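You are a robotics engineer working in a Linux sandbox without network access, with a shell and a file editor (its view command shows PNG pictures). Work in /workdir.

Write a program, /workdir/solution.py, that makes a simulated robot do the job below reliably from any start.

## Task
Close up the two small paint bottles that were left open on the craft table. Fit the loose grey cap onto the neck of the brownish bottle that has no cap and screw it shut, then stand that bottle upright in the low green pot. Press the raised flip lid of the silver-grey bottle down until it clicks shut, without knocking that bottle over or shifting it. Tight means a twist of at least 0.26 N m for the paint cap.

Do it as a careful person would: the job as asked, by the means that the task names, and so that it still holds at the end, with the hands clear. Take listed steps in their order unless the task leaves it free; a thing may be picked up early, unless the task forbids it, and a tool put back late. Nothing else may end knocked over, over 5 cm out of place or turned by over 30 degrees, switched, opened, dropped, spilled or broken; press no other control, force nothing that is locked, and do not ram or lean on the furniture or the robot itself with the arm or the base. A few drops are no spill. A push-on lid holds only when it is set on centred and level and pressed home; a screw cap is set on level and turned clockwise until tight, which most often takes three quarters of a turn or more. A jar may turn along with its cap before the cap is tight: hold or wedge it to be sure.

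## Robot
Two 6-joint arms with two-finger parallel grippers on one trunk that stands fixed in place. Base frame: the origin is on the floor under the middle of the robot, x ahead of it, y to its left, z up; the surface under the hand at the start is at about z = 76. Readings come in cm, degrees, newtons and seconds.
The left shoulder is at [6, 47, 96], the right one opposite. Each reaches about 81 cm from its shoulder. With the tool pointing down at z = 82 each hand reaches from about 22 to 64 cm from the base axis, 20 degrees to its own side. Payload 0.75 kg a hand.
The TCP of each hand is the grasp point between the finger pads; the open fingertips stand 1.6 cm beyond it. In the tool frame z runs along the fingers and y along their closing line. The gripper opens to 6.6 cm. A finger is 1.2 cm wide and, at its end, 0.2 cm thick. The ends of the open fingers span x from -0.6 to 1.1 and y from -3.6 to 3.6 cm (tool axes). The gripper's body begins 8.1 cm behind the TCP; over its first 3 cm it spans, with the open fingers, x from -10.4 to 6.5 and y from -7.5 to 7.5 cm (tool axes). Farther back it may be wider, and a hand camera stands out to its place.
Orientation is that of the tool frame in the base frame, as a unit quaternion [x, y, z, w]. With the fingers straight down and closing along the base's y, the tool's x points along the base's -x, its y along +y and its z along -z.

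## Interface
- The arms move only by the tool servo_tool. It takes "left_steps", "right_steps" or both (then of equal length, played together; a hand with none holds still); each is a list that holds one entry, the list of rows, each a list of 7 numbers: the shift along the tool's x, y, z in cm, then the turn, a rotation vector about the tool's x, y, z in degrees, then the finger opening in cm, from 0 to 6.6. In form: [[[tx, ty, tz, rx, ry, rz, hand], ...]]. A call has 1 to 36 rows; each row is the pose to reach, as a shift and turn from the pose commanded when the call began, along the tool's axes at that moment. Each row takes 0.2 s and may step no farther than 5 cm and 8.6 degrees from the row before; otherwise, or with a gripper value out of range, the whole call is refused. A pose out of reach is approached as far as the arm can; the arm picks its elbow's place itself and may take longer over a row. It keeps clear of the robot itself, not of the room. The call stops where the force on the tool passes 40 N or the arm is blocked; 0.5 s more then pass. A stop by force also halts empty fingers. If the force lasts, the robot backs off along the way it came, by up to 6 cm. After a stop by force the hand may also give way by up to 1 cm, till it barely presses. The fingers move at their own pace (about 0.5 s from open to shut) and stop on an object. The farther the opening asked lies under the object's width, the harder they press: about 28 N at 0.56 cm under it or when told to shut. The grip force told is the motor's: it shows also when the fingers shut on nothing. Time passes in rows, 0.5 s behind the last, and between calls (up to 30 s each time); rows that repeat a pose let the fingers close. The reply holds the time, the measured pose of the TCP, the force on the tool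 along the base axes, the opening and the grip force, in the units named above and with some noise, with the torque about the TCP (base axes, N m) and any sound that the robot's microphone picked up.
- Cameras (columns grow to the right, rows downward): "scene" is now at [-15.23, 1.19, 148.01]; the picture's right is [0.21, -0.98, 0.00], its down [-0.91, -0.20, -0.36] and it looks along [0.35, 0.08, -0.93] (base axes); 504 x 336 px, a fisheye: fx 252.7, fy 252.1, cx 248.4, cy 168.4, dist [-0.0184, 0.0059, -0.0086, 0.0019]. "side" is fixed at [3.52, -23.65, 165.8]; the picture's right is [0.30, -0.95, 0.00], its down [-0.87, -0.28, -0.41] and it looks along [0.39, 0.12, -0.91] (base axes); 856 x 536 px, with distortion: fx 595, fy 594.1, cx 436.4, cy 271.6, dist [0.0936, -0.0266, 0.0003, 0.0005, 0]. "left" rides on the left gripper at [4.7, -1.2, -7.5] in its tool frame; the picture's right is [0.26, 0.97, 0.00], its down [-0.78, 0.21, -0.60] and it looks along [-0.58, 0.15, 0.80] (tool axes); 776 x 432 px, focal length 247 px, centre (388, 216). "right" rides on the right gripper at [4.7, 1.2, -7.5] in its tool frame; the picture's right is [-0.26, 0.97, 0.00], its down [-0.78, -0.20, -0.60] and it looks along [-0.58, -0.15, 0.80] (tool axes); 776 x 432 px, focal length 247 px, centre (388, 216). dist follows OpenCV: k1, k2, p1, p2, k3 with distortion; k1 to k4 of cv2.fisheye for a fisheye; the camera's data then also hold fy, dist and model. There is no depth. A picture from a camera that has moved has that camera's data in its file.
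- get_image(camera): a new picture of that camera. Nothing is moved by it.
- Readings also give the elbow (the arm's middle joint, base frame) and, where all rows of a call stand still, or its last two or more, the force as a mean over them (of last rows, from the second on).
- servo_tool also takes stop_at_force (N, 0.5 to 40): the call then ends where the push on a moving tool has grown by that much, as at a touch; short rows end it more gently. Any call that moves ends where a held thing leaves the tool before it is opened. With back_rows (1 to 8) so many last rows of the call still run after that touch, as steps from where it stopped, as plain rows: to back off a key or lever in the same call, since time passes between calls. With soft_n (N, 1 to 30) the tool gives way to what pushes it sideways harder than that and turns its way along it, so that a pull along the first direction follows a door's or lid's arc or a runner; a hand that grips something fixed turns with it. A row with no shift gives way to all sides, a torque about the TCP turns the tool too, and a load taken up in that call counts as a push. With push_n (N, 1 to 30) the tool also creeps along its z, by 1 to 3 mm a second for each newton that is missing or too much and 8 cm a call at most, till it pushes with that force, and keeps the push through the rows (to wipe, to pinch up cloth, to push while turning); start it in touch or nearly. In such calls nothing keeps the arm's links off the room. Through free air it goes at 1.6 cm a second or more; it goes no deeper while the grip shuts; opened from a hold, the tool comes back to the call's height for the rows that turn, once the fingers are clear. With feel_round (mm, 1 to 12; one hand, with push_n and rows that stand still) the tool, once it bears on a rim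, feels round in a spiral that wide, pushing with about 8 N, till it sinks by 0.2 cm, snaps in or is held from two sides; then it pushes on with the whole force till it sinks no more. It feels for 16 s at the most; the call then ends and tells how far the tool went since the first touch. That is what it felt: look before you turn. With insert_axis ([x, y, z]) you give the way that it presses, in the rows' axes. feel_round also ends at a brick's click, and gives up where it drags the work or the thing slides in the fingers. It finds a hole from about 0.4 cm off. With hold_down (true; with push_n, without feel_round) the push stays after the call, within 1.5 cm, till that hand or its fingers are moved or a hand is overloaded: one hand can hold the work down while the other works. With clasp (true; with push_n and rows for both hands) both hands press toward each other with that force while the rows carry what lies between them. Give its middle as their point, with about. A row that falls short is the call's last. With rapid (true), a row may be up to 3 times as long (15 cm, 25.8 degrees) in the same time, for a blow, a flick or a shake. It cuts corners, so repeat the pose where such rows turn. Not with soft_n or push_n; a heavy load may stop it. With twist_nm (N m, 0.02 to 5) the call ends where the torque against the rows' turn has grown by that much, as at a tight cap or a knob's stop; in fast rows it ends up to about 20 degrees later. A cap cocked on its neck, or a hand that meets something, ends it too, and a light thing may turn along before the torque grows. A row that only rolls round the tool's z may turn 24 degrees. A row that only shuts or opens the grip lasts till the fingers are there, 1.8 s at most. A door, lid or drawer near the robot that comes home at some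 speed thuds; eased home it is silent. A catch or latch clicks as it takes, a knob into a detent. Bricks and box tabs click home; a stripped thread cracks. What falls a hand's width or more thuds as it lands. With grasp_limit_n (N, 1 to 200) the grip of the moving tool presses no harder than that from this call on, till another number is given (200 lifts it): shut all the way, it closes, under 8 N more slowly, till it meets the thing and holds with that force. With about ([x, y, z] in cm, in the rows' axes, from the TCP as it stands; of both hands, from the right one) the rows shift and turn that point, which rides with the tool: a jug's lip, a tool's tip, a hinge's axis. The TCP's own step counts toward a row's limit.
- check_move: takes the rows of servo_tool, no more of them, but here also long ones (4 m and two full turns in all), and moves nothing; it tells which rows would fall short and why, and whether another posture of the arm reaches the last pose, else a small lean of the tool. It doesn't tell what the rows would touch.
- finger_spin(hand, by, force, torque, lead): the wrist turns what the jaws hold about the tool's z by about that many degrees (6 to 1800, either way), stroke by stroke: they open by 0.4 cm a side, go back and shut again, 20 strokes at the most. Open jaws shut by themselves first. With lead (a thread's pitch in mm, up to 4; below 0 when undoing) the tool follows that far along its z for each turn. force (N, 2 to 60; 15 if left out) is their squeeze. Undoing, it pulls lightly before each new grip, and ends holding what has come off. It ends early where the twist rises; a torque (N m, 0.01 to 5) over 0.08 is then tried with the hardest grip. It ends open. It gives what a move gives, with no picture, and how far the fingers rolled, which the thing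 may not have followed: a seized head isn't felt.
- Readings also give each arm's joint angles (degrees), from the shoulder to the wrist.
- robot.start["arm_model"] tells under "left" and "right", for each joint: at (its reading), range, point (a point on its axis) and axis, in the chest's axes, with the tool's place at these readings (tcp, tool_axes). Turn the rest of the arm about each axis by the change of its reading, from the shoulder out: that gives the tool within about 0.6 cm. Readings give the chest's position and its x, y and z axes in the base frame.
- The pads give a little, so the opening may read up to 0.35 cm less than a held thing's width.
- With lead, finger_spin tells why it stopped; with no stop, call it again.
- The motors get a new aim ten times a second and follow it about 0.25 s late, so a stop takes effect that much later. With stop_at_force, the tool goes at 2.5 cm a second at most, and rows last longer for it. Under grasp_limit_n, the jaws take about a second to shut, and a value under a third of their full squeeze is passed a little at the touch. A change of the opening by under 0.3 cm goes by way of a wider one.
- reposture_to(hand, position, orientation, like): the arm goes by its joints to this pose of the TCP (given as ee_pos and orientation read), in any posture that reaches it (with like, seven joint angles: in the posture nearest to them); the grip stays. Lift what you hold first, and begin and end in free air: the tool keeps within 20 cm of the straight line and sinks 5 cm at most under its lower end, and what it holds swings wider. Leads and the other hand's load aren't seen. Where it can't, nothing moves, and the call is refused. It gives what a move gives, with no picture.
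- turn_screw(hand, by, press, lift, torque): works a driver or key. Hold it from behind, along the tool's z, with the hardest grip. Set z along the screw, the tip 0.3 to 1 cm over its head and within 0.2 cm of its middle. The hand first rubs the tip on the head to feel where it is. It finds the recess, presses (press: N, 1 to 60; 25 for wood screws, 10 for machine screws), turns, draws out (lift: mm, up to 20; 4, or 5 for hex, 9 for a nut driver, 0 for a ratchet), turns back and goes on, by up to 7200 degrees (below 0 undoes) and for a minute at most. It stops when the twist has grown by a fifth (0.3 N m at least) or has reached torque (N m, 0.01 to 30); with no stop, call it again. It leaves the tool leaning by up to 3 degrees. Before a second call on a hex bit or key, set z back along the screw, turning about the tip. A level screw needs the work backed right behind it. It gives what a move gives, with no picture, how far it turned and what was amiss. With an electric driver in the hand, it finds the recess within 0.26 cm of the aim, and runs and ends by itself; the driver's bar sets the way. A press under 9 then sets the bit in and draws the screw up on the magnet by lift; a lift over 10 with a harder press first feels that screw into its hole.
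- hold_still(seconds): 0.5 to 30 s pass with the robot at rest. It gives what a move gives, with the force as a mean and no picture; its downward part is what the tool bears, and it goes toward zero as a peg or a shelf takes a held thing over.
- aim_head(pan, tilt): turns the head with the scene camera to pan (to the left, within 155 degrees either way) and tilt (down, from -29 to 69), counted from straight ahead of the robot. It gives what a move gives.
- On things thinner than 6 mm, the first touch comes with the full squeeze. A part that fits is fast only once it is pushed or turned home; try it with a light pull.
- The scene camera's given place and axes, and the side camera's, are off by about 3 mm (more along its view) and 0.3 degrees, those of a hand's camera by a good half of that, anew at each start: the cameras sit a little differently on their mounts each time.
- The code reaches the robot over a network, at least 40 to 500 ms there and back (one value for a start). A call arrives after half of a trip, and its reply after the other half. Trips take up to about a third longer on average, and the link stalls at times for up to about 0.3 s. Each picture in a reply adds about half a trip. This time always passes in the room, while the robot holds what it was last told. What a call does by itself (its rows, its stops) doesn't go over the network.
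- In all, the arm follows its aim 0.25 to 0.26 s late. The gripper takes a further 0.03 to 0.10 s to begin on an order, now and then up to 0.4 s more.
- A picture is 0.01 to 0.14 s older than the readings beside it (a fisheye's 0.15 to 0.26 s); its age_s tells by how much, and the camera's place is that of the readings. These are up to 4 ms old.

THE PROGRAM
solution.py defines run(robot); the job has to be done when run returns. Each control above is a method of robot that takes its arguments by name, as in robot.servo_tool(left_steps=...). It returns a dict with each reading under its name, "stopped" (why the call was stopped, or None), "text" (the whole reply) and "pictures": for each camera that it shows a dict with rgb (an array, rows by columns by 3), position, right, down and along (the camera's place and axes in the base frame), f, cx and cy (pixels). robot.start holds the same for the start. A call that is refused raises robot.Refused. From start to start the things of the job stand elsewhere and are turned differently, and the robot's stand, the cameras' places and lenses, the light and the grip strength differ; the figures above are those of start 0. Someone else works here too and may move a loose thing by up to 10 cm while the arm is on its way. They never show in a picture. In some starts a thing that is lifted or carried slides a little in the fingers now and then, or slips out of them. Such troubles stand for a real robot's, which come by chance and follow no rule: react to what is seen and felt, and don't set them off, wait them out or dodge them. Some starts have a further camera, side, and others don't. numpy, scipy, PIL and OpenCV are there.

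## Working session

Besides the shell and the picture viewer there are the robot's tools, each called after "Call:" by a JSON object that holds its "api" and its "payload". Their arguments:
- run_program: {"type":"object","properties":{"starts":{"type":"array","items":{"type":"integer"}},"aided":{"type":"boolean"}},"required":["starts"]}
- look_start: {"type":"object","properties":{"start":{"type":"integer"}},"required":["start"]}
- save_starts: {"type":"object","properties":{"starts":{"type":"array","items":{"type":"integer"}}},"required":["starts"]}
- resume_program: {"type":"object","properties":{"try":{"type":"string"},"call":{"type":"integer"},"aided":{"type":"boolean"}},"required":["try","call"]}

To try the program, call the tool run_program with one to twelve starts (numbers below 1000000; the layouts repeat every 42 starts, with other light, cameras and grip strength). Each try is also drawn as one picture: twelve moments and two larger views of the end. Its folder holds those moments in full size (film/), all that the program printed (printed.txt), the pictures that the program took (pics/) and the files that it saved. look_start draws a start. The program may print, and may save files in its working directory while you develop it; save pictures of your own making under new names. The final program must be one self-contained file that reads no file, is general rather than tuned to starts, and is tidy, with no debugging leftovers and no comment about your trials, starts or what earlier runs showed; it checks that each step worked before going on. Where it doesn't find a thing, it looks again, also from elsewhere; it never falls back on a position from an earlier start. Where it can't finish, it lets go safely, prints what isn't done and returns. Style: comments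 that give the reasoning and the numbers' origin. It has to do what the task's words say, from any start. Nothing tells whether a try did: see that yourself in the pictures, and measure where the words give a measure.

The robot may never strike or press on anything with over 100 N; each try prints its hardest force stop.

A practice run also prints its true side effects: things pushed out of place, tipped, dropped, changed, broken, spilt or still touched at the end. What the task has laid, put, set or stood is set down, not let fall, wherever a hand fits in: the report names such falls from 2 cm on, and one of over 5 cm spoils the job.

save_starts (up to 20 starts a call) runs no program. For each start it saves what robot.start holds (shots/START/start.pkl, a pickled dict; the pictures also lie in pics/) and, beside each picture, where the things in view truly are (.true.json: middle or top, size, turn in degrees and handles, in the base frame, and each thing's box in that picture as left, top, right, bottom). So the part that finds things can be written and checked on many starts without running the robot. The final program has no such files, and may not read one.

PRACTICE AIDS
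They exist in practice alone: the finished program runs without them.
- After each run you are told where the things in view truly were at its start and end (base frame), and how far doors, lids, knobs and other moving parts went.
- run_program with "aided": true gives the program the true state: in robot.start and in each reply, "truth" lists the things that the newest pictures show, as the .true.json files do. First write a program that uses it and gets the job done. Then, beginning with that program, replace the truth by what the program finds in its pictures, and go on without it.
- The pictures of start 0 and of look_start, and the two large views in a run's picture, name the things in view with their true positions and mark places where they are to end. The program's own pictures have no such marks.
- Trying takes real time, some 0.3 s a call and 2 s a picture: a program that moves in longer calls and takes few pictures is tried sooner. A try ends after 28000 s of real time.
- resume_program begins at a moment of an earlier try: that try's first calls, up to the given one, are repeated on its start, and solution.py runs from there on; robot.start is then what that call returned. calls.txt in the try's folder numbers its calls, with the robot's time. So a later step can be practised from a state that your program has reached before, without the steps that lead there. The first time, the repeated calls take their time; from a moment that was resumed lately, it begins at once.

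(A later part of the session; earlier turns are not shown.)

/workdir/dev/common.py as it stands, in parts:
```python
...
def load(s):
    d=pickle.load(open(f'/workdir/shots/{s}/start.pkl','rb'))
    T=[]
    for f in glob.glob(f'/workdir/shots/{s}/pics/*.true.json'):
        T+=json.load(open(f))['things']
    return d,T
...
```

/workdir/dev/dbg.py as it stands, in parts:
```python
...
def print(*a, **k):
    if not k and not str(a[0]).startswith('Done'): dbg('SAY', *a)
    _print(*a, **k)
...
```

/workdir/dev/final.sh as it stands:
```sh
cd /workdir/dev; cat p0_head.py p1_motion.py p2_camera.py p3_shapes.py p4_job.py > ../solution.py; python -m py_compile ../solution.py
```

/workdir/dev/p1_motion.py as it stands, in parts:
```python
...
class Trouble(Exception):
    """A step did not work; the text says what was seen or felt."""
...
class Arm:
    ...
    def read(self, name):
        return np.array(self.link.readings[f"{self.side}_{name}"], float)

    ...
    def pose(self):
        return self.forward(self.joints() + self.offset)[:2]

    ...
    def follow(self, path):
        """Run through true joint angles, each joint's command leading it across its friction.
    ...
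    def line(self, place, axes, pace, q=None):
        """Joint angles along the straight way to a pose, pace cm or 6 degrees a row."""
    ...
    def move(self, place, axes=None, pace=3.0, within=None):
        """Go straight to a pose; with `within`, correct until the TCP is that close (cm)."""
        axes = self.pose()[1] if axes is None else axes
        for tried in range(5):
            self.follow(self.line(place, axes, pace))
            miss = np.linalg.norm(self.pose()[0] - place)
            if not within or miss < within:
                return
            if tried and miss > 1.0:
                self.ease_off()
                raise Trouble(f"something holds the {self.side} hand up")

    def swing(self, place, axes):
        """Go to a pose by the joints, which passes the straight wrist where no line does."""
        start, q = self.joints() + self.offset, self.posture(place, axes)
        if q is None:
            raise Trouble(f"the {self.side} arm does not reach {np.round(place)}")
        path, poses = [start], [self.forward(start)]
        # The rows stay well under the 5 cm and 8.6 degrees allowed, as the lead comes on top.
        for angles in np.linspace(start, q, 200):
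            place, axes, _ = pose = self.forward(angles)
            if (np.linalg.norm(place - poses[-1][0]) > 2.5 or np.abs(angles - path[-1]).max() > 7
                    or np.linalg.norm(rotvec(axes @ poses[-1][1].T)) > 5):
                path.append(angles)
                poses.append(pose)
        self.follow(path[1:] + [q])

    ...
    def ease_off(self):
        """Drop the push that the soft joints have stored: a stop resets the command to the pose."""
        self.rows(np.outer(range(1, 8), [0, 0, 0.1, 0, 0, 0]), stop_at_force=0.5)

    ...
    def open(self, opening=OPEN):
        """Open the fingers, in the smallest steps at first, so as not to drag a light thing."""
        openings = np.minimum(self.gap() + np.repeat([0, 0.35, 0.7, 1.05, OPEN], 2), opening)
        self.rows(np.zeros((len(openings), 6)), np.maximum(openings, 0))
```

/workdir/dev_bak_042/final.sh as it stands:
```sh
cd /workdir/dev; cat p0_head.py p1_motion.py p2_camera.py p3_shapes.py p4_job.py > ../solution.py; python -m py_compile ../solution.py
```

```bash
cd /workdir && for s in 39 61207; do n=$(grep -n -m1 "^LID" runs/056_start$s/dbg.txt | cut -d: -f1); sed -n "$((n-2)),$((n+10))p" runs/056_start$s/dbg.txt | cut -c1-150; echo; done; n=$(grep -n -m1 "^LID" runs/055_start39/dbg.txt | cut -d: -f1); sed -n "$((n-1)),$((n+8))p" runs/055_start39/dbg.txt | cut -c1-130; grep -l "holds the" runs/0[345]*/printed.txt
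```

```text
  #56 pic right 
FIT silver bottle 1 [46.51  4.07 76.24] d [-0.55 -0.16  0.18] score 0.62
LID 342 72
  #57 r p [42.0, -3.85, 92.56] q6 -0.2 F [1.5, 1.8, 1.9] Tz 0.05 g 0.0 25.4    silver=[[46.7,4.0,80.7],179.0,0]
  #58 r p [50.1, 2.0, 93.01] q6 -5.9 F [3.3, 2.9, 1.9] Tz 0.06 g 0.0 25.3    
  #59 r p [49.81, 1.77, 92.15] q6 -6.3 F [13.3, 15.3, 0.5] Tz 0.01 g 0.0 25.5    
  #60 r p [49.86, 1.76, 92.16] q6 -6.3 F [9.3, 9.7, 1.9] Tz 0.03 g 0.0 25.5 {'stop_at_force': 0.5} ): the force on the tool changed by as much as was 
!! shut_lid something holds the right hand up
SAY Trouble: something holds the right hand up
>> let_go
>> park right
  #61 r p [49.77, 1.74, 92.18] q6 -6.3 F [-10.7, -10.7, -3.3] Tz -0.07 g 6.61 0.0    
  #62 r p [31.53, -37.67, 97.76] q6 7.5 F [0.5, -1.4, -3.4] Tz -0.01 g 6.61 0.2    

  #59 pic right 
FIT silver bottle 1 [47.19  3.37 76.19] d [ 0.05 -0.15  0.06] score 0.54
LID 342 72
  #60 r p [40.63, -2.77, 92.86] q6 1.2 F [-0.8, -2.2, -1.3] Tz -0.01 g 0.0 18.9    
  #61 r p [49.64, 3.36, 93.08] q6 -6.4 F [4.5, 7.2, 2.3] Tz -0.02 g 0.0 19.2    
  #62 r p [49.49, 2.91, 92.02] q6 -5.5 F [2.5, 3.8, -2.4] Tz 0.02 g 0.0 18.9    
  #63 r p [49.49, 2.86, 92.04] q6 -5.5 F [-11.8, -13.7, -2.8] Tz -0.01 g 0.0 18.8 {'stop_at_force': 0.5} ): the force on the tool changed by as much a
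!! shut_lid something holds the right hand up
SAY Trouble: something holds the right hand up
>> let_go
>> park right
  #64 r p [49.55, 2.91, 92.11] q6 -5.5 F [-3.0, -2.6, -1.3] Tz 0.01 g 6.57 0.0    
  #65 r p [32.55, -37.93, 98.06] q6 7.6 F [-2.7, -1.2, -3.5] Tz 0.0 g 6.57 0.1    

FIT silver bottle 1 [46.55  3.91 76.31] d [-0.48 -0.32  0.18] score 0.61
LID 342 72
  #56 r p [42.26, -4.08, 92.62] q6 -0.9 F [-2.5, -0.6, -1.3] Tz 0.01 g 0.0 24.9    lid=[[48.0,3.5,87.2],70.0] silver=[[46.8,3.9,80
  #57 r p [49.83, 1.95, 93.05] q6 -6.0 F [-3.6, -4.9, -1.0] Tz -0.03 g 0.0 25.2    
  #58 r p [50.01, 1.74, 93.22] q6 -6.5 F [2.6, 2.0, 0.6] Tz 0.02 g 0.0 25.5    
  #59 r p [49.99, 1.7, 89.46] q6 -6.5 F [5.0, 5.6, 0.9] Tz -0.02 g 0.0 25.0    lid=[[48.0,3.5,87.3],70.0]
  #60 r p [46.91, 2.72, 88.58] q6 -1.3 F [2.0, 1.7, -5.1] Tz -0.02 g 0.0 25.5   {'heard': 'click'} lid=[[46.8,3.9,86.1],-0.0]
  #61 r p [46.88, 2.7, 89.46] q6 -1.3 F [-3.9, -6.1, -5.5] Tz -0.03 g 0.0 24.9    silver=[[46.8,3.9,80.8],180.0,0]
  #62 r p [46.22, 3.04, 88.99] q6 -1.0 F [3.2, 3.1, -1.7] Tz 0.04 g 0.0 26.1    
  #63 r p [45.95, 3.01, 94.16] q6 -0.3 F [11.0, 13.8, -0.8] Tz -0.03 g 0.0 24.6    
runs/039_start4263/printed.txt
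runs/043_start1003/printed.txt
runs/056_start39/printed.txt
runs/056_start61207/printed.txt
```

```bash
cd /workdir && python - <<'EOF'
import glob, pickle, numpy as np, collections
np.set_printoptions(precision=2, suppress=True)
D = collections.defaultdict(list); after=[]
for f in sorted(glob.glob('runs/0[345]*_*/log.pkl')):
    if int(f[5:8]) < 35: continue
    L = pickle.load(open(f, 'rb')); tag = None; prev=None
    for name, kw, r in L:
        if name == 'note' and kw == 'tag': tag = r
        if name == 'note' and kw == 'miss':
            side, moved, miss = r[:3]
            if prev is not None and np.linalg.norm(moved + prev) < 0.15: after.append((np.linalg.norm(prev), np.linalg.norm(miss)))
            prev = miss if np.linalg.norm(miss) > 0.8 else None
            if np.linalg.norm(moved) < 0.7: D[tag, side].append(np.linalg.norm(miss))
for k, v in D.items():
    v = np.array(v); print(k, len(v), np.percentile(v, [50, 90, 99, 100]), (v > 0.7).sum(), (v > 1).sum())
a=np.array(after); print(len(a), np.percentile(a[:,1],[50,90,99]), a[a[:,1]>0.8])
EOF
```

```text
('park', 'left') 39 [0.2  0.3  0.43 0.5 ] 0 0
('pick', 'right') 166 [0.18 0.37 0.48 0.62] 0 0
('put_down', 'right') 43 [0.13 0.31 0.45 0.46] 0 0
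('hold', 'left') 98 [0.18 0.42 0.7  0.71] 3 0
('set_cap_on', 'right') 38 [0.15 0.34 0.48 0.5 ] 0 0
('screw_cap', 'right') 294 [0.15 0.34 0.51 0.7 ] 0 0
('carry', 'right') 37 [0.14 0.24 0.34 0.39] 0 0
('hold', 'right') 80 [0.23 0.62 1.18 1.3 ] 7 2
('park', 'right') 6 [0.12 0.22 0.27 0.27] 0 0
('let_go', 'right') 5 [0.13 0.23 0.29 0.3 ] 0 0
36 [0.15 0.39 1.95] [[1.93 1.99]
 [1.77 1.86]]
```

```bash
cd /workdir && python - <<'EOF'
p='dev/p1_motion.py'; s=open(p).read()
old=s[s.index("        for tried in range(5):\n            self.follow"):s.index("    def swing(")]
new='''        miss = 0.0
        for tried in range(6):
            self.follow(self.line(place, axes, pace))
            before, miss = miss, np.linalg.norm(self.pose()[0] - place)
            # Friction alone can make a stretched arm miss by 1 cm, but not twice running.
            if not within or miss < (within if tried < 4 else 1.0):
                return
            if min(before, miss) > 1.0:
                break
        self.ease_off()
        raise Trouble(f"something holds the {self.side} hand up")

'''
open(p,'w').write(s.replace(old,new))
EOF
sh dev/final.sh; diff dev/final_v2.txt solution.py; awk 'length>100' solution.py | wc -l; cp solution.py dev/final_v3.txt
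```

```text
204c204,205
<         for tried in range(5):
---
>         miss = 0.0
>         for tried in range(6):
206,207c207,209
<             miss = np.linalg.norm(self.pose()[0] - place)
<             if not within or miss < within:
---
>             before, miss = miss, np.linalg.norm(self.pose()[0] - place)
>             # Friction alone can make a stretched arm miss by 1 cm, but not twice running.
>             if not within or miss < (within if tried < 4 else 1.0):
209,211c211,214
<             if tried and miss > 1.0:
<                 self.ease_off()
<                 raise Trouble(f"something holds the {self.side} hand up")
---
>             if min(before, miss) > 1.0:
>                 break
>         self.ease_off()
>         raise Trouble(f"something holds the {self.side} hand up")
1267,1268c1270,1275
<         right = self.right
<         azimuth, _ = lid_pose(self.hold(SILVER) + [self.look_at_lid(COLLAR)])
---
>         left, right = self.left, self.right
>         sightings = self.hold(SILVER)
>         # A bottle that hangs clear of the table would swing between the fingers under the push,
>         # and an arm at rest may creep up by 4 mm. So the wrist nods by 2 degrees, or 7 mm.
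>         left.follow([left.joints() + left.offset + [0, 0, 0, 0, 2, 0]])
>         azimuth, _ = lid_pose(sightings + [self.look_at_lid(COLLAR)])
0
```

Call:
{"api": "run_program", "payload": {"starts": [265529,258310,708728,658966,871071,849195]}}

```text
start 265529: the program ran to its end; ended at 422 s after 209 calls; force stops 0; side effects: none; picture: runs/057_start265529/film.png
truly, at the start (base frame, cm): stone taupe paint bottle middle [45.7, -6.4, 80.7], turned 168.0 degrees; water pot top [42.6, -42.3, 76.4], turned -62.0 degrees; silver bottle flip lid middle [48.2, 3.6, 87.2], turned to 70.0 degrees (shut 0.0, open 150.0); paint cap middle [47.0, 4.0, 84.9], turned 180.0 degrees; silver paint bottle middle [47.0, 4.0, 80.7], turned 180.0 degrees; stone taupe bottle flip lid middle [47.0, -22.0, 78.0], turned to -0.0 degrees (shut 0.0, open 150.0); water pot middle [42.6, -42.3, 79.2], turned -62.0 degrees; paint cap middle [47.0, -22.0, 76.8], turned 180.0 degrees; flat paintbrush middle [57.8, -14.7, 77.2], turned 0.0 degrees
truly, at the end (base frame, cm): stone taupe paint bottle middle [42.5, -42.3, 81.1], turned 161.0 degrees; water pot top [42.6, -42.3, 76.4], turned -62.0 degrees; silver bottle flip lid middle [47.0, 4.0, 86.0], turned to -0.0 degrees (shut 0.0, open 150.0); stone taupe bottle flip lid middle [42.5, -42.3, 86.4], turned to -0.0 degrees (shut 0.0, open 150.0); paint cap middle [42.5, -42.3, 85.3], turned 130.0 degrees; water pot middle [42.6, -42.3, 79.2], turned -62.0 degrees; paint cap middle [47.0, 4.0, 84.9], turned 180.0 degrees; red paint dish middle [45.0, -58.0, 77.3], turned 180.0 degrees; silver paint bottle middle [47.0, 4.0, 80.7], turned 180.0 degrees; fine paintbrush middle [33.0, -68.3, 76.4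], turned -89.0 degrees; blue paint dish middle [45.0, -66.5, 77.3], turned 180.0 degrees; wide paintbrush middle [37.0, -68.3, 76.4], turned -89.0 degrees; blank canvas middle [63.0, -51.0, 76.8], turned -92.0 degrees; flat paintbrush middle [57.8, -14.7, 77.2], turned 0.0 degrees; tea biscuit middle [67.5, 23.8, 79.2], turned 177.0 degrees; tea biscuit middle [68.2, 22.2, 79.0], turned 177.0 degrees
truly, parts that move: silver bottle flip lid turns from 0 (shut) to 150 (open) degrees: 70 at the start, -0 to 70 on the way, -0 at the end; stone taupe bottle flip lid turns from 0 (shut) to 150 (open) degrees: -0 at the start, -0 to 0.3 on the way, -0 at the end; raw sienna bottle flip lid turns from 0 (shut) to 150 (open) degrees: 0 at the start, 0 to 0 on the way, 0 at the end; snow white bottle flip lid turns from 0 (shut) to 150 (open) degrees: -0 at the start, -0 to -0 on the way, -0 at the end; ivory bottle flip lid turns from 0 (shut) to 150 (open) degrees: -0 at the start, -0 to -0 on the way, -0 at the end
The cap took 359 degrees and 0.50 N m.
Done: screwing the cap on the brown bottle
Done: standing that bottle in the green pot
Done: shutting the silver bottle's flip lid

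start 258310: the program ran to its end; ended at 603 s after 270 calls; force stops 0; side effects: none; picture: runs/057_start258310/film.png
truly, at the start (base frame, cm): stone taupe paint bottle middle [45.0, -8.1, 80.7], turned -100.0 degrees; water pot top [39.1, -38.7, 76.4], turned -107.0 degrees; silver bottle flip lid middle [48.2, 3.6, 87.2], turned to 70.0 degrees (shut 0.0, open 150.0); paint cap middle [47.0, 4.0, 84.9], turned 180.0 degrees; silver paint bottle middle [47.0, 4.0, 80.7], turned 180.0 degrees; stone taupe bottle flip lid middle [47.0, -22.0, 78.0], turned to -0.0 degrees (shut 0.0, open 150.0); water pot middle [39.1, -38.7, 79.2], turned -107.0 degrees; paint cap middle [47.0, -22.0, 76.8], turned 180.0 degrees; flat paintbrush middle [57.8, -14.7, 77.2], turned 0.0 degrees; clay flower middle [69.9, -16.9, 78.9], turned 180.0 degrees; clay heart middle [64.4, -6.6, 77.4], turned 180.0 degrees; red paint dish middle [45.0, -58.0, 77.3], turned 180.0 degrees; blank canvas middle [63.0, -51.0, 76.8], turned -92.0 degrees; tea biscuit middle [67.5, 23.8, 79.2], turned 177.0 degrees; tea biscuit middle [68.2, 22.2, 79.0], turned 177.0 degrees; grape middle [69.1, 19.1, 78.5], turned 180.0 degrees
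truly, at the end (base frame, cm): stone taupe paint bottle middle [39.1, -38.8, 81.1], turned -111.0 degrees; water pot top [39.1, -38.7, 76.4], turned -107.0 degrees; silver bottle flip lid middle [47.0, 4.0, 86.0], turned to -0.0 degrees (shut 0.0, open 150.0); stone taupe bottle flip lid middle [39.1, -38.7, 86.4], turned to -0.0 degrees (shut 0.0, open 150.0); paint cap middle [39.1, -38.8, 85.3], turned 129.0 degrees; water pot middle [39.1, -38.7, 79.2], turned -107.0 degrees; paint cap middle [47.0, 4.0, 84.9], turned 180.0 degrees; red paint dish middle [45.0, -58.0, 77.3], turned 180.0 degrees; silver paint bottle middle [47.0, 4.0, 80.7], turned 180.0 degrees; fine paintbrush middle [33.0, -68.3, 76.4], turned -89.0 degrees; blue paint dish middle [45.0, -66.5, 77.3], turned 180.0 degrees; wide paintbrush middle [37.0, -68.3, 76.4], turned -89.0 degrees; blank canvas middle [63.0, -51.0, 76.8], turned -92.0 degrees; flat paintbrush middle [57.8, -14.7, 77.2], turned 0.0 degrees; tea biscuit middle [67.5, 23.8, 79.2], turned 177.0 degrees; tea biscuit middle [68.2, 22.2, 79.0], turned 177.0 degrees
truly, parts that move: silver bottle flip lid turns from 0 (shut) to 150 (open) degrees: 70 at the start, -0 to 70 on the way, -0 at the end; stone taupe bottle flip lid turns from 0 (shut) to 150 (open) degrees: -0 at the start, -0 to 0.4 on the way, -0 at the end; ivory bottle flip lid turns from 0 (shut) to 150 (open) degrees: -0 at the start, -0 to -0 on the way, -0 at the end; raw sienna bottle flip lid turns from 0 (shut) to 150 (open) degrees: 0 at the start, 0 to 0 on the way, 0 at the end; snow white bottle flip lid turns from 0 (shut) to 150 (open) degrees: -0 at the start, -0 to -0 on the way, -0 at the end
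The cap took 360 degrees and 0.41 N m.
Trouble: stopped in row 9 (right hand): the held thing left the tool; the commanded pose is now the measured one
Done: screwing the cap on the brown bottle
Done: standing that bottle in the green pot
Done: shutting the silver bottle's flip lid

start 708728: the program ran to its end; ended at 503 s after 212 calls; force stops 0; side effects: none; picture: runs/057_start708728/film.png
truly, at the start (base frame, cm): stone taupe paint bottle middle [46.3, -5.0, 80.7], turned -57.0 degrees; water pot top [38.6, -41.5, 76.4], turned 52.0 degrees; silver bottle flip lid middle [48.2, 3.6, 87.2], turned to 70.0 degrees (shut 0.0, open 150.0); paint cap middle [47.0, 4.0, 84.9], turned 180.0 degrees; stone taupe bottle flip lid middle [47.0, -22.0, 78.0], turned to -0.0 degrees (shut 0.0, open 150.0); silver paint bottle middle [47.0, 4.0, 80.7], turned 180.0 degrees; paint cap middle [47.0, -22.0, 76.8], turned 180.0 degrees; water pot middle [38.6, -41.5, 79.2], turned 52.0 degrees; flat paintbrush middle [57.8, -14.7, 77.2], turned 0.0 degrees; clay heart middle [64.4, -6.6, 77.4], turned 180.0 degrees; clay flower middle [69.9, -16.9, 78.9], turned 180.0 degrees; tea biscuit middle [67.5, 23.8, 79.2], turned 177.0 degrees; tea biscuit middle [68.2, 22.2, 79.0], turned 177.0 degrees; grape middle [70.4, 18.3, 79.9], turned 180.0 degrees; grape middle [71.7, 16.6, 80.7], turned 180.0 degrees; grape middle [72.5, 19.2, 82.2], turned 180.0 degrees
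truly, at the end (base frame, cm): stone taupe paint bottle middle [38.6, -41.4, 81.1], turned -61.0 degrees; water pot top [38.6, -41.5, 76.4], turned 52.0 degrees; silver bottle flip lid middle [47.1, 4.0, 86.0], turned to -0.0 degrees (shut 0.0, open 150.0); stone taupe bottle flip lid middle [38.6, -41.4, 86.4], turned to -0.0 degrees (shut 0.0, open 150.0); paint cap middle [38.6, -41.4, 85.3], turned 127.0 degrees; water pot middle [38.6, -41.5, 79.2], turned 52.0 degrees; red paint dish middle [45.0, -58.0, 77.3], turned 180.0 degrees; paint cap middle [47.1, 4.0, 84.9], turned -180.0 degrees; silver paint bottle middle [47.1, 4.0, 80.7], turned -180.0 degrees; fine paintbrush middle [33.0, -68.3, 76.4], turned -89.0 degrees; blue paint dish middle [45.0, -66.5, 77.3], turned 180.0 degrees; wide paintbrush middle [37.0, -68.3, 76.4], turned -89.0 degrees; blank canvas middle [63.0, -51.0, 76.8], turned -92.0 degrees; flat paintbrush middle [57.8, -14.7, 77.2], turned 0.0 degrees; tea biscuit middle [68.2, 22.2, 79.0], turned 177.0 degrees; yellow paint dish middle [45.0, -75.0, 77.3], turned 180.0 degrees
truly, parts that move: silver bottle flip lid turns from 0 (shut) to 150 (open) degrees: 70 at the start, -0 to 70 on the way, -0 at the end; stone taupe bottle flip lid turns from 0 (shut) to 150 (open) degrees: -0 at the start, -0 to 0.1 on the way, -0 at the end; raw sienna bottle flip lid turns from 0 (shut) to 150 (open) degrees: 0 at the start, 0 to 0 on the way, 0 at the end; snow white bottle flip lid turns from 0 (shut) to 150 (open) degrees: -0 at the start, -0 to -0 on the way, -0 at the end; golden yellow bottle flip lid turns from 0 (shut) to 150 (open) degrees: 0 at the start, 0 to 0 on the way, 0 at the end; ivory bottle flip lid turns from 0 (shut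) to 150 (open) degrees: -0 at the start, -0 to -0 on the way, -0 at the end
The cap took 359 degrees and 0.51 N m.
Done: screwing the cap on the brown bottle
Done: standing that bottle in the green pot
Done: shutting the silver bottle's flip lid

start 658966: the program ran to its end; ended at 422 s after 204 calls; force stops 0; side effects: none; picture: runs/057_start658966/film.png
truly, at the start (base frame, cm): stone taupe paint bottle middle [43.9, -9.1, 80.7], turned -101.0 degrees; water pot top [34.5, -33.4, 76.4], turned 54.0 degrees; silver bottle flip lid middle [48.2, 3.6, 87.2], turned to 70.0 degrees (shut 0.0, open 150.0); paint cap middle [47.0, 4.0, 84.9], turned 180.0 degrees; silver paint bottle middle [47.0, 4.0, 80.7], turned 180.0 degrees; water pot middle [34.5, -33.4, 79.2], turned 54.0 degrees; stone taupe bottle flip lid middle [47.0, -22.0, 78.0], turned to -0.0 degrees (shut 0.0, open 150.0); paint cap middle [47.0, -22.0, 76.8], turned 180.0 degrees; flat paintbrush middle [57.8, -14.7, 77.2], turned 0.0 degrees; clay heart middle [64.4, -6.6, 77.4], turned 180.0 degrees; tea biscuit middle [67.5, 23.8, 79.2], turned 177.0 degrees; tea biscuit middle [68.2, 22.2, 79.0], turned 177.0 degrees; grape middle [69.1, 19.1, 78.5], turned 180.0 degrees; grape middle [70.4, 18.3, 79.9], turned 180.0 degrees; grape middle [71.7, 16.6, 80.7], turned 180.0 degrees; grape middle [72.5, 19.2, 82.2], turned 180.0 degrees
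truly, at the end (base frame, cm): stone taupe paint bottle middle [34.6, -33.4, 81.1], turned -102.0 degrees; water pot top [34.5, -33.4, 76.4], turned 54.0 degrees; silver bottle flip lid middle [47.0, 4.0, 86.0], turned to -0.0 degrees (shut 0.0, open 150.0); stone taupe bottle flip lid middle [34.6, -33.3, 86.4], turned to -0.0 degrees (shut 0.0, open 150.0); paint cap middle [34.6, -33.4, 85.3], turned 135.0 degrees; water pot middle [34.5, -33.4, 79.2], turned 54.0 degrees; paint cap middle [47.0, 3.9, 84.9], turned 180.0 degrees; red paint dish middle [45.0, -58.0, 77.3], turned 180.0 degrees; silver paint bottle middle [47.0, 3.9, 80.7], turned 180.0 degrees; fine paintbrush middle [33.0, -68.3, 76.4], turned -89.0 degrees; blue paint dish middle [45.0, -66.5, 77.3], turned 180.0 degrees; wide paintbrush middle [37.0, -68.3, 76.4], turned -89.0 degrees; blank canvas middle [63.0, -51.0, 76.8], turned -92.0 degrees; flat paintbrush middle [57.8, -14.7, 77.2], turned 0.0 degrees; tea biscuit middle [67.5, 23.8, 79.2], turned 177.0 degrees; tea biscuit middle [68.2, 22.2, 79.0], turned 177.0 degrees
truly, parts that move: silver bottle flip lid turns from 0 (shut) to 150 (open) degrees: 70 at the start, -0 to 70 on the way, -0 at the end; stone taupe bottle flip lid turns from 0 (shut) to 150 (open) degrees: -0 at the start, -0 to 0.9 on the way, -0 at the end; ivory bottle flip lid turns from 0 (shut) to 150 (open) degrees: -0 at the start, -0 to -0 on the way, -0 at the end; raw sienna bottle flip lid turns from 0 (shut) to 150 (open) degrees: 0 at the start, 0 to 0 on the way, 0 at the end; snow white bottle flip lid turns from 0 (shut) to 150 (open) degrees: -0 at the start, -0 to -0 on the way, -0 at the end
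The cap took 355 degrees and 0.41 N m.
Done: screwing the cap on the brown bottle
Done: standing that bottle in the green pot
Done: shutting the silver bottle's flip lid

start 871071: the program ran to its end; ended at 497 s after 229 calls; force stops 0; side effects: none; picture: runs/057_start871071/film.png
truly, at the start (base frame, cm): stone taupe paint bottle middle [46.6, -12.1, 80.7], turned 93.0 degrees; water pot top [39.9, -41.2, 76.4], turned 48.0 degrees; silver bottle flip lid middle [48.2, -1.4, 87.2], turned to 70.0 degrees (shut 0.0, open 150.0); water pot middle [39.9, -41.2, 79.2], turned 48.0 degrees; stone taupe bottle flip lid middle [47.0, -27.0, 78.0], turned to -0.0 degrees (shut 0.0, open 150.0); paint cap middle [47.0, -27.0, 76.8], turned 180.0 degrees; paint cap middle [47.0, -1.0, 84.9], turned 180.0 degrees; silver paint bottle middle [47.0, -1.0, 80.7], turned -180.0 degrees; flat paintbrush middle [57.9, -19.7, 77.2], turned 0.0 degrees; red paint dish middle [45.0, -63.0, 77.3], turned 180.0 degrees; blank canvas middle [63.0, -56.0, 76.8], turned -92.0 degrees; clay flower middle [69.9, -21.9, 78.9], turned -180.0 degrees; clay heart middle [64.4, -11.6, 77.4], turned 180.0 degrees
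truly, at the end (base frame, cm): stone taupe paint bottle middle [40.1, -41.2, 81.1], turned 60.0 degrees; water pot top [39.9, -41.2, 76.4], turned 48.0 degrees; silver bottle flip lid middle [47.0, -1.0, 86.0], turned to -0.0 degrees (shut 0.0, open 150.0); stone taupe bottle flip lid middle [40.1, -41.2, 86.4], turned to -0.0 degrees (shut 0.0, open 150.0); paint cap middle [40.1, -41.2, 85.3], turned 108.0 degrees; water pot middle [39.9, -41.2, 79.2], turned 48.0 degrees; paint cap middle [47.0, -1.0, 84.9], turned 180.0 degrees; red paint dish middle [45.0, -63.0, 77.3], turned 180.0 degrees; silver paint bottle middle [47.0, -1.0, 80.7], turned 180.0 degrees; flat paintbrush middle [57.9, -19.7, 77.2], turned 0.0 degrees; fine paintbrush middle [33.0, -73.3, 76.4], turned -89.0 degrees; blue paint dish middle [45.0, -71.5, 77.3], turned 180.0 degrees; blank canvas middle [63.0, -56.0, 76.8], turned -92.0 degrees; wide paintbrush middle [37.0, -73.3, 76.4], turned -89.0 degrees; tea biscuit middle [67.4, 18.8, 79.2], turned 177.0 degrees; tea biscuit middle [68.1, 17.3, 79.0], turned 177.0 degrees
truly, parts that move: silver bottle flip lid turns from 0 (shut) to 150 (open) degrees: 70 at the start, -0 to 70 on the way, -0 at the end; stone taupe bottle flip lid turns from 0 (shut) to 150 (open) degrees: -0 at the start, -0 to -0 on the way, -0 at the end; raw sienna bottle flip lid turns from 0 (shut) to 150 (open) degrees: 0 at the start, 0 to 0 on the way, 0 at the end; snow white bottle flip lid turns from 0 (shut) to 150 (open) degrees: -0 at the start, -0 to -0 on the way, -0 at the end; ivory bottle flip lid turns from 0 (shut) to 150 (open) degrees: -0 at the start, -0 to -0 on the way, -0 at the end
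The cap took 385 degrees and 0.44 N m.
Done: screwing the cap on the brown bottle
Done: standing that bottle in the green pot
Done: shutting the silver bottle's flip lid

start 849195: the program ran to its end; ended at 428 s after 212 calls; force stops 0; side effects: none; picture: runs/057_start849195/film.png
truly, at the start (base frame, cm): stone taupe paint bottle middle [47.4, -8.1, 80.7], turned -71.0 degrees; water pot top [40.2, -38.6, 76.4], turned -42.0 degrees; silver bottle flip lid middle [48.2, 3.6, 87.2], turned to 70.0 degrees (shut 0.0, open 150.0); paint cap middle [47.0, 4.0, 84.9], turned 180.0 degrees; silver paint bottle middle [47.0, 4.0, 80.7], turned 180.0 degrees; stone taupe bottle flip lid middle [47.0, -22.0, 78.0], turned to -0.0 degrees (shut 0.0, open 150.0); paint cap middle [47.0, -22.0, 76.8], turned 180.0 degrees; water pot middle [40.2, -38.6, 79.2], turned -42.0 degrees; flat paintbrush middle [57.8, -14.7, 77.2], turned 0.0 degrees; clay heart middle [64.4, -6.6, 77.4], turned 180.0 degrees; tea biscuit middle [67.5, 23.8, 79.2], turned 177.0 degrees; tea biscuit middle [68.2, 22.2, 79.0], turned 177.0 degrees; grape middle [70.4, 18.3, 79.9], turned 180.0 degrees; grape middle [71.7, 16.6, 80.7], turned 180.0 degrees; grape middle [72.5, 19.2, 82.2], turned 180.0 degrees; grape middle [71.4, 19.9, 80.6], turned 180.0 degrees
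truly, at the end (base frame, cm): stone taupe paint bottle middle [40.2, -38.7, 81.1], turned -78.0 degrees; water pot top [40.2, -38.6, 76.4], turned -42.0 degrees; silver bottle flip lid middle [47.0, 3.8, 86.0], turned to -0.0 degrees (shut 0.0, open 150.0); stone taupe bottle flip lid middle [40.2, -38.7, 86.4], turned to -0.0 degrees (shut 0.0, open 150.0); paint cap middle [40.2, -38.7, 85.3], turned 127.0 degrees; water pot middle [40.2, -38.6, 79.2], turned -42.0 degrees; paint cap middle [47.0, 3.8, 84.9], turned 179.0 degrees; red paint dish middle [45.0, -58.0, 77.3], turned 180.0 degrees; silver paint bottle middle [47.0, 3.8, 80.7], turned 179.0 degrees; fine paintbrush middle [33.0, -68.3, 76.4], turned -89.0 degrees; blue paint dish middle [45.0, -66.5, 77.3], turned 180.0 degrees; wide paintbrush middle [37.0, -68.3, 76.4], turned -89.0 degrees; blank canvas middle [63.0, -51.0, 76.8], turned -92.0 degrees; flat paintbrush middle [57.8, -14.7, 77.2], turned 0.0 degrees; tea biscuit middle [68.2, 22.2, 79.0], turned 177.0 degrees; yellow paint dish middle [45.0, -75.0, 77.3], turned 180.0 degrees
truly, parts that move: silver bottle flip lid turns from 0 (shut) to 150 (open) degrees: 70 at the start, -0 to 70 on the way, -0 at the end; stone taupe bottle flip lid turns from 0 (shut) to 150 (open) degrees: -0 at the start, -0 to 0.2 on the way, -0 at the end; raw sienna bottle flip lid turns from 0 (shut) to 150 (open) degrees: 0 at the start, 0 to 0 on the way, 0 at the end; snow white bottle flip lid turns from 0 (shut) to 150 (open) degrees: -0 at the start, -0 to -0 on the way, -0 at the end; golden yellow bottle flip lid turns from 0 (shut) to 150 (open) degrees: 0 at the start, 0 to 0 on the way, 0 at the end; ivory bottle flip lid turns from 0 (shut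) to 150 (open) degrees: -0 at the start, -0 to -0 on the way, -0 at the end
The cap took 358 degrees and 0.40 N m.
Done: screwing the cap on the brown bottle
Done: standing that bottle in the green pot
Done: shutting the silver bottle's flip lid
```

Call:
{"api": "run_program", "payload": {"starts": [260400,133735,618800,421745,199361,129018]}}

```text
start 260400: the program ran to its end; ended at 449 s after 232 calls; force stops 0; side effects: none; picture: runs/058_start260400/film.png
truly, at the start (base frame, cm): stone taupe paint bottle middle [43.7, -17.0, 80.7], turned -36.0 degrees; water pot top [34.3, -37.6, 76.4], turned -153.0 degrees; silver bottle flip lid middle [48.2, -1.4, 87.2], turned to 70.0 degrees (shut 0.0, open 150.0); paint cap middle [47.0, -1.0, 84.9], turned 180.0 degrees; silver paint bottle middle [47.0, -1.0, 80.7], turned 180.0 degrees; water pot middle [34.3, -37.6, 79.2], turned -153.0 degrees; stone taupe bottle flip lid middle [47.0, -27.0, 78.0], turned to -0.0 degrees (shut 0.0, open 150.0); paint cap middle [47.0, -27.0, 76.8], turned 180.0 degrees; flat paintbrush middle [57.8, -19.7, 77.2], turned 0.0 degrees; clay heart middle [64.4, -11.6, 77.4], turned 180.0 degrees; grape middle [69.1, 14.1, 78.5], turned 180.0 degrees; tea biscuit middle [67.5, 18.8, 79.2], turned 177.0 degrees; tea biscuit middle [68.2, 17.2, 79.0], turned 177.0 degrees; grape middle [70.4, 13.3, 79.9], turned 180.0 degrees; grape middle [71.7, 11.6, 80.7], turned 180.0 degrees; grape middle [72.5, 14.2, 82.2], turned 180.0 degrees
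truly, at the end (base frame, cm): stone taupe paint bottle middle [34.2, -37.6, 81.1], turned -64.0 degrees; water pot top [34.3, -37.6, 76.4], turned -153.0 degrees; silver bottle flip lid middle [46.9, -1.0, 86.0], turned to -0.0 degrees (shut 0.0, open 150.0); stone taupe bottle flip lid middle [34.2, -37.6, 86.4], turned to -0.0 degrees (shut 0.0, open 150.0); paint cap middle [34.2, -37.6, 85.3], turned 114.0 degrees; water pot middle [34.3, -37.6, 79.2], turned -153.0 degrees; paint cap middle [47.0, -1.0, 84.9], turned -180.0 degrees; red paint dish middle [45.0, -63.0, 77.3], turned 180.0 degrees; silver paint bottle middle [47.0, -1.0, 80.7], turned -180.0 degrees; flat paintbrush middle [57.8, -19.7, 77.2], turned 0.0 degrees; blank canvas middle [63.0, -56.0, 76.8], turned -92.0 degrees; fine paintbrush middle [33.0, -73.3, 76.4], turned -89.0 degrees; blue paint dish middle [45.0, -71.5, 77.3], turned 180.0 degrees; wide paintbrush middle [37.0, -73.3, 76.4], turned -89.0 degrees; tea biscuit middle [67.5, 18.8, 79.2], turned 177.0 degrees; tea biscuit middle [68.2, 17.2, 79.0], turned 177.0 degrees
truly, parts that move: silver bottle flip lid turns from 0 (shut) to 150 (open) degrees: 70 at the start, -0 to 70 on the way, -0 at the end; stone taupe bottle flip lid turns from 0 (shut) to 150 (open) degrees: -0 at the start, -0 to 0.3 on the way, -0 at the end; raw sienna bottle flip lid turns from 0 (shut) to 150 (open) degrees: 0 at the start, 0 to 0 on the way, 0 at the end; ivory bottle flip lid turns from 0 (shut) to 150 (open) degrees: -0 at the start, -0 to -0 on the way, -0 at the end
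The cap took 381 degrees and 0.42 N m.
Done: screwing the cap on the brown bottle
Done: standing that bottle in the green pot
Done: shutting the silver bottle's flip lid

start 133735: the program ran to its end; ended at 505 s after 245 calls; force stops 0; side effects: none; picture: runs/058_start133735/film.png
truly, at the start (base frame, cm): stone taupe paint bottle middle [47.1, -5.6, 80.7], turned 158.0 degrees; water pot top [38.4, -41.2, 76.4], turned -13.0 degrees; silver bottle flip lid middle [48.2, 3.6, 87.2], turned to 70.0 degrees (shut 0.0, open 150.0); paint cap middle [47.0, 4.0, 84.9], turned 180.0 degrees; silver paint bottle middle [47.0, 4.0, 80.7], turned 180.0 degrees; stone taupe bottle flip lid middle [47.0, -22.0, 78.0], turned to -0.0 degrees (shut 0.0, open 150.0); paint cap middle [47.0, -22.0, 76.8], turned 180.0 degrees; water pot middle [38.4, -41.2, 79.2], turned -13.0 degrees; flat paintbrush middle [57.8, -14.7, 77.2], turned 0.0 degrees; clay heart middle [64.4, -6.6, 77.4], turned 180.0 degrees; tea biscuit middle [67.5, 23.8, 79.2], turned 177.0 degrees; tea biscuit middle [68.2, 22.2, 79.0], turned 177.0 degrees; grape middle [69.1, 19.1, 78.5], turned 180.0 degrees; grape middle [70.4, 18.3, 79.9], turned 180.0 degrees; grape middle [71.7, 16.6, 80.7], turned 180.0 degrees; grape middle [71.4, 19.9, 80.6], turned 180.0 degrees
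truly, at the end (base frame, cm): stone taupe paint bottle middle [38.5, -41.0, 81.1], turned 143.0 degrees; water pot top [38.4, -41.2, 76.4], turned -13.0 degrees; silver bottle flip lid middle [47.0, 4.0, 86.0], turned to -0.0 degrees (shut 0.0, open 150.0); stone taupe bottle flip lid middle [38.5, -41.0, 86.4], turned to -0.0 degrees (shut 0.0, open 150.0); paint cap middle [38.5, -41.0, 85.3], turned 82.0 degrees; water pot middle [38.4, -41.2, 79.2], turned -13.0 degrees; paint cap middle [47.1, 4.0, 84.9], turned -180.0 degrees; red paint dish middle [45.0, -58.0, 77.3], turned 180.0 degrees; silver paint bottle middle [47.1, 4.0, 80.7], turned -180.0 degrees; fine paintbrush middle [33.0, -68.3, 76.4], turned -89.0 degrees; blue paint dish middle [45.0, -66.5, 77.3], turned 180.0 degrees; wide paintbrush middle [37.0, -68.3, 76.4], turned -89.0 degrees; blank canvas middle [63.0, -51.0, 76.8], turned -92.0 degrees; flat paintbrush middle [57.8, -14.7, 77.2], turned 0.0 degrees; tea biscuit middle [67.5, 23.8, 79.2], turned 177.0 degrees; tea biscuit middle [68.2, 22.2, 79.0], turned 177.0 degrees
truly, parts that move: silver bottle flip lid turns from 0 (shut) to 150 (open) degrees: 70 at the start, -0 to 70 on the way, -0 at the end; stone taupe bottle flip lid turns from 0 (shut) to 150 (open) degrees: -0 at the start, -0 to 0.1 on the way, -0 at the end; raw sienna bottle flip lid turns from 0 (shut) to 150 (open) degrees: 0 at the start, 0 to 0 on the way, 0 at the end; snow white bottle flip lid turns from 0 (shut) to 150 (open) degrees: -0 at the start, -0 to -0 on the way, -0 at the end; golden yellow bottle flip lid turns from 0 (shut) to 150 (open) degrees: 0 at the start, 0 to 0 on the way, 0 at the end; ivory bottle flip lid turns from 0 (shut) to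 150 (open) degrees: -0 at the start, -0 to -0 on the way, -0 at the end
The cap took 405 degrees and 0.47 N m.
Done: screwing the cap on the brown bottle
Done: standing that bottle in the green pot
Done: shutting the silver bottle's flip lid

start 618800: the program ran to its end; ended at 408 s after 204 calls; force stops 0; side effects: none; picture: runs/058_start618800/film.png
truly, at the start (base frame, cm): stone taupe paint bottle middle [44.1, -4.5, 80.7], turned -83.0 degrees; water pot top [44.5, -44.0, 76.4], turned 39.0 degrees; silver bottle flip lid middle [48.2, 3.6, 87.2], turned to 70.0 degrees (shut 0.0, open 150.0); paint cap middle [47.0, 4.0, 84.9], turned 180.0 degrees; silver paint bottle middle [47.0, 4.0, 80.7], turned 180.0 degrees; stone taupe bottle flip lid middle [47.0, -22.0, 78.0], turned to -0.0 degrees (shut 0.0, open 150.0); paint cap middle [47.0, -22.0, 76.8], turned 180.0 degrees; water pot middle [44.5, -44.0, 79.2], turned 39.0 degrees; flat paintbrush middle [57.8, -14.7, 77.2], turned 0.0 degrees; clay heart middle [64.4, -6.6, 77.4], turned 180.0 degrees; tea biscuit middle [67.5, 23.8, 79.2], turned 177.0 degrees; clay flower middle [69.9, -16.9, 78.9], turned 180.0 degrees; tea biscuit middle [68.2, 22.2, 79.0], turned 177.0 degrees; grape middle [69.1, 19.1, 78.5], turned 180.0 degrees; grape middle [70.4, 18.3, 79.9], turned 180.0 degrees; grape middle [71.7, 16.6, 80.7], turned 180.0 degrees
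truly, at the end (base frame, cm): stone taupe paint bottle middle [44.4, -44.0, 81.1], turned -82.0 degrees; water pot top [44.5, -44.0, 76.4], turned 39.0 degrees; silver bottle flip lid middle [46.9, 4.0, 86.0], turned to -0.0 degrees (shut 0.0, open 150.0); stone taupe bottle flip lid middle [44.4, -44.0, 86.4], turned to -0.0 degrees (shut 0.0, open 150.0); paint cap middle [44.4, -44.0, 85.3], turned 136.0 degrees; water pot middle [44.5, -44.0, 79.2], turned 39.0 degrees; paint cap middle [47.0, 4.0, 84.9], turned -180.0 degrees; red paint dish middle [45.0, -58.0, 77.3], turned 180.0 degrees; silver paint bottle middle [47.0, 4.0, 80.7], turned -180.0 degrees; fine paintbrush middle [33.0, -68.3, 76.4], turned -89.0 degrees; blue paint dish middle [45.0, -66.5, 77.3], turned 180.0 degrees; wide paintbrush middle [37.0, -68.3, 76.4], turned -89.0 degrees; blank canvas middle [63.0, -51.0, 76.8], turned -92.0 degrees; flat paintbrush middle [57.8, -14.7, 77.2], turned 0.0 degrees; tea biscuit middle [67.5, 23.8, 79.2], turned 177.0 degrees; tea biscuit middle [68.2, 22.2, 79.0], turned 177.0 degrees
truly, parts that move: silver bottle flip lid turns from 0 (shut) to 150 (open) degrees: 70 at the start, -0 to 70 on the way, -0 at the end; stone taupe bottle flip lid turns from 0 (shut) to 150 (open) degrees: -0 at the start, -0 to 0.5 on the way, -0 at the end; raw sienna bottle flip lid turns from 0 (shut) to 150 (open) degrees: 0 at the start, 0 to 0 on the way, 0 at the end; snow white bottle flip lid turns from 0 (shut) to 150 (open) degrees: -0 at the start, -0 to -0 on the way, -0 at the end; ivory bottle flip lid turns from 0 (shut) to 150 (open) degrees: -0 at the start, -0 to -0 on the way, -0 at the end
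The cap took 351 degrees and 0.42 N m.
Done: screwing the cap on the brown bottle
Done: standing that bottle in the green pot
Done: shutting the silver bottle's flip lid

start 421745: the program ran to its end; ended at 465 s after 205 calls; force stops 0; side effects: none; picture: runs/058_start421745/film.png
truly, at the start (base frame, cm): stone taupe paint bottle middle [47.2, -9.2, 80.7], turned 87.0 degrees; water pot top [35.8, -37.2, 76.4], turned 150.0 degrees; silver bottle flip lid middle [48.2, -1.4, 87.2], turned to 70.0 degrees (shut 0.0, open 150.0); paint cap middle [47.0, -1.0, 84.9], turned 180.0 degrees; silver paint bottle middle [47.0, -1.0, 80.7], turned 180.0 degrees; water pot middle [35.8, -37.2, 79.2], turned 150.0 degrees; stone taupe bottle flip lid middle [47.0, -27.0, 78.0], turned to -0.0 degrees (shut 0.0, open 150.0); paint cap middle [47.0, -27.0, 76.8], turned 180.0 degrees; flat paintbrush middle [57.8, -19.7, 77.2], turned 0.0 degrees; clay heart middle [64.4, -11.6, 77.4], turned 180.0 degrees
truly, at the end (base frame, cm): stone taupe paint bottle middle [35.6, -37.1, 81.1], turned 87.0 degrees; water pot top [35.8, -37.2, 76.4], turned 150.0 degrees; silver bottle flip lid middle [47.0, -1.1, 86.0], turned to -0.0 degrees (shut 0.0, open 150.0); stone taupe bottle flip lid middle [35.6, -37.1, 86.4], turned to -0.0 degrees (shut 0.0, open 150.0); paint cap middle [35.6, -37.1, 85.3], turned 140.0 degrees; water pot middle [35.8, -37.2, 79.2], turned 150.0 degrees; red paint dish middle [45.0, -63.0, 77.3], turned 180.0 degrees; paint cap middle [47.0, -1.1, 84.9], turned 180.0 degrees; silver paint bottle middle [47.0, -1.1, 80.7], turned 180.0 degrees; flat paintbrush middle [57.8, -19.7, 77.2], turned 0.0 degrees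; fine paintbrush middle [33.0, -73.3, 76.4], turned -89.0 degrees; blue paint dish middle [45.0, -71.5, 77.3], turned 180.0 degrees; blank canvas middle [63.0, -56.0, 76.8], turned -92.0 degrees; wide paintbrush middle [37.0, -73.3, 76.4], turned -89.0 degrees; tea biscuit middle [67.5, 18.8, 79.2], turned 177.0 degrees; tea biscuit middle [68.2, 17.2, 79.0], turned 177.0 degrees
truly, parts that move: silver bottle flip lid turns from 0 (shut) to 150 (open) degrees: 70 at the start, -0 to 70 on the way, -0 at the end; stone taupe bottle flip lid turns from 0 (shut) to 150 (open) degrees: -0 at the start, -0 to 0.1 on the way, -0 at the end; raw sienna bottle flip lid turns from 0 (shut) to 150 (open) degrees: 0 at the start, 0 to 0 on the way, 0 at the end; snow white bottle flip lid turns from 0 (shut) to 150 (open) degrees: -0 at the start, -0 to -0 on the way, -0 at the end; ivory bottle flip lid turns from 0 (shut) to 150 (open) degrees: -0 at the start, -0 to -0 on the way, -0 at the end
The cap took 351 degrees and 0.45 N m.
Done: screwing the cap on the brown bottle
Done: standing that bottle in the green pot
Done: shutting the silver bottle's flip lid

start 199361: the program ran to its end; ended at 461 s after 217 calls; force stops 0; side effects: none; picture: runs/058_start199361/film.png
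truly, at the start (base frame, cm): stone taupe paint bottle middle [46.6, -7.5, 80.7], turned 59.0 degrees; water pot top [39.4, -31.4, 76.4], turned -168.0 degrees; silver bottle flip lid middle [48.2, 3.6, 87.2], turned to 70.0 degrees (shut 0.0, open 150.0); paint cap middle [47.0, 4.0, 84.9], turned 180.0 degrees; silver paint bottle middle [47.0, 4.0, 80.7], turned 180.0 degrees; water pot middle [39.4, -31.4, 79.2], turned -168.0 degrees; stone taupe bottle flip lid middle [47.0, -22.0, 78.0], turned to -0.0 degrees (shut 0.0, open 150.0); paint cap middle [47.0, -22.0, 76.8], turned 180.0 degrees; flat paintbrush middle [57.8, -14.7, 77.2], turned 0.0 degrees; clay heart middle [64.4, -6.6, 77.4], turned 180.0 degrees; tea biscuit middle [67.5, 23.8, 79.2], turned 177.0 degrees; tea biscuit middle [68.2, 22.2, 79.0], turned 177.0 degrees; grape middle [70.4, 18.3, 79.9], turned 180.0 degrees; grape middle [71.7, 16.6, 80.7], turned 180.0 degrees; grape middle [71.4, 19.9, 80.6], turned 180.0 degrees; grape middle [72.5, 19.2, 82.2], turned 180.0 degrees
truly, at the end (base frame, cm): stone taupe paint bottle middle [39.4, -31.4, 81.1], turned 50.0 degrees; water pot top [39.4, -31.4, 76.4], turned -168.0 degrees; silver bottle flip lid middle [47.2, 4.1, 86.0], turned to -0.0 degrees (shut 0.0, open 150.0); stone taupe bottle flip lid middle [39.4, -31.4, 86.4], turned to -0.0 degrees (shut 0.0, open 150.0); paint cap middle [39.4, -31.4, 85.3], turned 128.0 degrees; water pot middle [39.4, -31.4, 79.2], turned -168.0 degrees; red paint dish middle [45.0, -58.0, 77.3], turned 180.0 degrees; paint cap middle [47.2, 4.1, 84.9], turned -180.0 degrees; silver paint bottle middle [47.2, 4.1, 80.7], turned -180.0 degrees; fine paintbrush middle [33.0, -68.3, 76.4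], turned -89.0 degrees; blue paint dish middle [45.0, -66.5, 77.3], turned 180.0 degrees; wide paintbrush middle [37.0, -68.3, 76.4], turned -89.0 degrees; blank canvas middle [63.0, -51.0, 76.8], turned -92.0 degrees; flat paintbrush middle [57.8, -14.7, 77.2], turned 0.0 degrees; tea biscuit middle [68.2, 22.2, 79.0], turned 177.0 degrees
truly, parts that move: silver bottle flip lid turns from 0 (shut) to 150 (open) degrees: 70 at the start, -0 to 70 on the way, -0 at the end; stone taupe bottle flip lid turns from 0 (shut) to 150 (open) degrees: -0 at the start, -0 to 0.5 on the way, -0 at the end; ivory bottle flip lid turns from 0 (shut) to 150 (open) degrees: -0 at the start, -0 to -0 on the way, -0 at the end; raw sienna bottle flip lid turns from 0 (shut) to 150 (open) degrees: 0 at the start, 0 to 0 on the way, 0 at the end; snow white bottle flip lid turns from 0 (shut) to 150 (open) degrees: -0 at the start, -0 to -0 on the way, -0 at the end
The cap took 359 degrees and 0.41 N m.
Done: screwing the cap on the brown bottle
Done: standing that bottle in the green pot
Done: shutting the silver bottle's flip lid

start 129018: the program ran to its end; ended at 451 s after 210 calls; force stops 0; side effects: none; picture: runs/058_start129018/film.png
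truly, at the start (base frame, cm): stone taupe paint bottle middle [44.9, -5.8, 80.7], turned -101.0 degrees; water pot top [39.4, -34.5, 76.4], turned -16.0 degrees; silver bottle flip lid middle [48.2, 3.6, 87.2], turned to 70.0 degrees (shut 0.0, open 150.0); paint cap middle [47.0, 4.0, 84.9], turned 180.0 degrees; silver paint bottle middle [47.0, 4.0, 80.7], turned 180.0 degrees; stone taupe bottle flip lid middle [47.0, -22.0, 78.0], turned to -0.0 degrees (shut 0.0, open 150.0); paint cap middle [47.0, -22.0, 76.8], turned 180.0 degrees; water pot middle [39.4, -34.5, 79.2], turned -16.0 degrees; flat paintbrush middle [57.8, -14.7, 77.2], turned 0.0 degrees; clay heart middle [64.4, -6.6, 77.4], turned 180.0 degrees; tea biscuit middle [67.5, 23.8, 79.2], turned 177.0 degrees; grape middle [69.1, 19.1, 78.5], turned 180.0 degrees; tea biscuit middle [68.2, 22.2, 79.0], turned 177.0 degrees; grape middle [70.4, 18.3, 79.9], turned 180.0 degrees; grape middle [71.7, 16.6, 80.7], turned 180.0 degrees; grape middle [72.5, 19.2, 82.2], turned 180.0 degrees
truly, at the end (base frame, cm): stone taupe paint bottle middle [39.5, -34.5, 81.1], turned -111.0 degrees; water pot top [39.4, -34.5, 76.4], turned -16.0 degrees; silver bottle flip lid middle [47.1, 4.0, 86.0], turned to -0.0 degrees (shut 0.0, open 150.0); stone taupe bottle flip lid middle [39.5, -34.5, 86.4], turned to 0.0 degrees (shut 0.0, open 150.0); paint cap middle [39.5, -34.5, 85.3], turned 128.0 degrees; water pot middle [39.4, -34.5, 79.2], turned -16.0 degrees; paint cap middle [47.1, 4.0, 84.9], turned 180.0 degrees; red paint dish middle [45.0, -58.0, 77.3], turned 180.0 degrees; silver paint bottle middle [47.1, 4.0, 80.7], turned 180.0 degrees; fine paintbrush middle [33.0, -68.3, 76.4],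 turned -89.0 degrees; blue paint dish middle [45.0, -66.5, 77.3], turned 180.0 degrees; wide paintbrush middle [37.0, -68.3, 76.4], turned -89.0 degrees; blank canvas middle [63.0, -51.0, 76.8], turned -92.0 degrees; flat paintbrush middle [57.8, -14.7, 77.2], turned 0.0 degrees; tea biscuit middle [67.5, 23.8, 79.2], turned 177.0 degrees; tea biscuit middle [68.2, 22.2, 79.0], turned 177.0 degrees
truly, parts that move: silver bottle flip lid turns from 0 (shut) to 150 (open) degrees: 70 at the start, -0 to 70 on the way, -0 at the end; stone taupe bottle flip lid turns from 0 (shut) to 150 (open) degrees: -0 at the start, -0 to 0.6 on the way, 0 at the end; ivory bottle flip lid turns from 0 (shut) to 150 (open) degrees: -0 at the start, -0 to -0 on the way, -0 at the end; raw sienna bottle flip lid turns from 0 (shut) to 150 (open) degrees: 0 at the start, 0 to 0 on the way, 0 at the end; snow white bottle flip lid turns from 0 (shut) to 150 (open) degrees: -0 at the start, -0 to -0 on the way, -0 at the end
The cap took 358 degrees and 0.44 N m.
Done: screwing the cap on the brown bottle
Done: standing that bottle in the green pot
Done: shutting the silver bottle's flip lid
```

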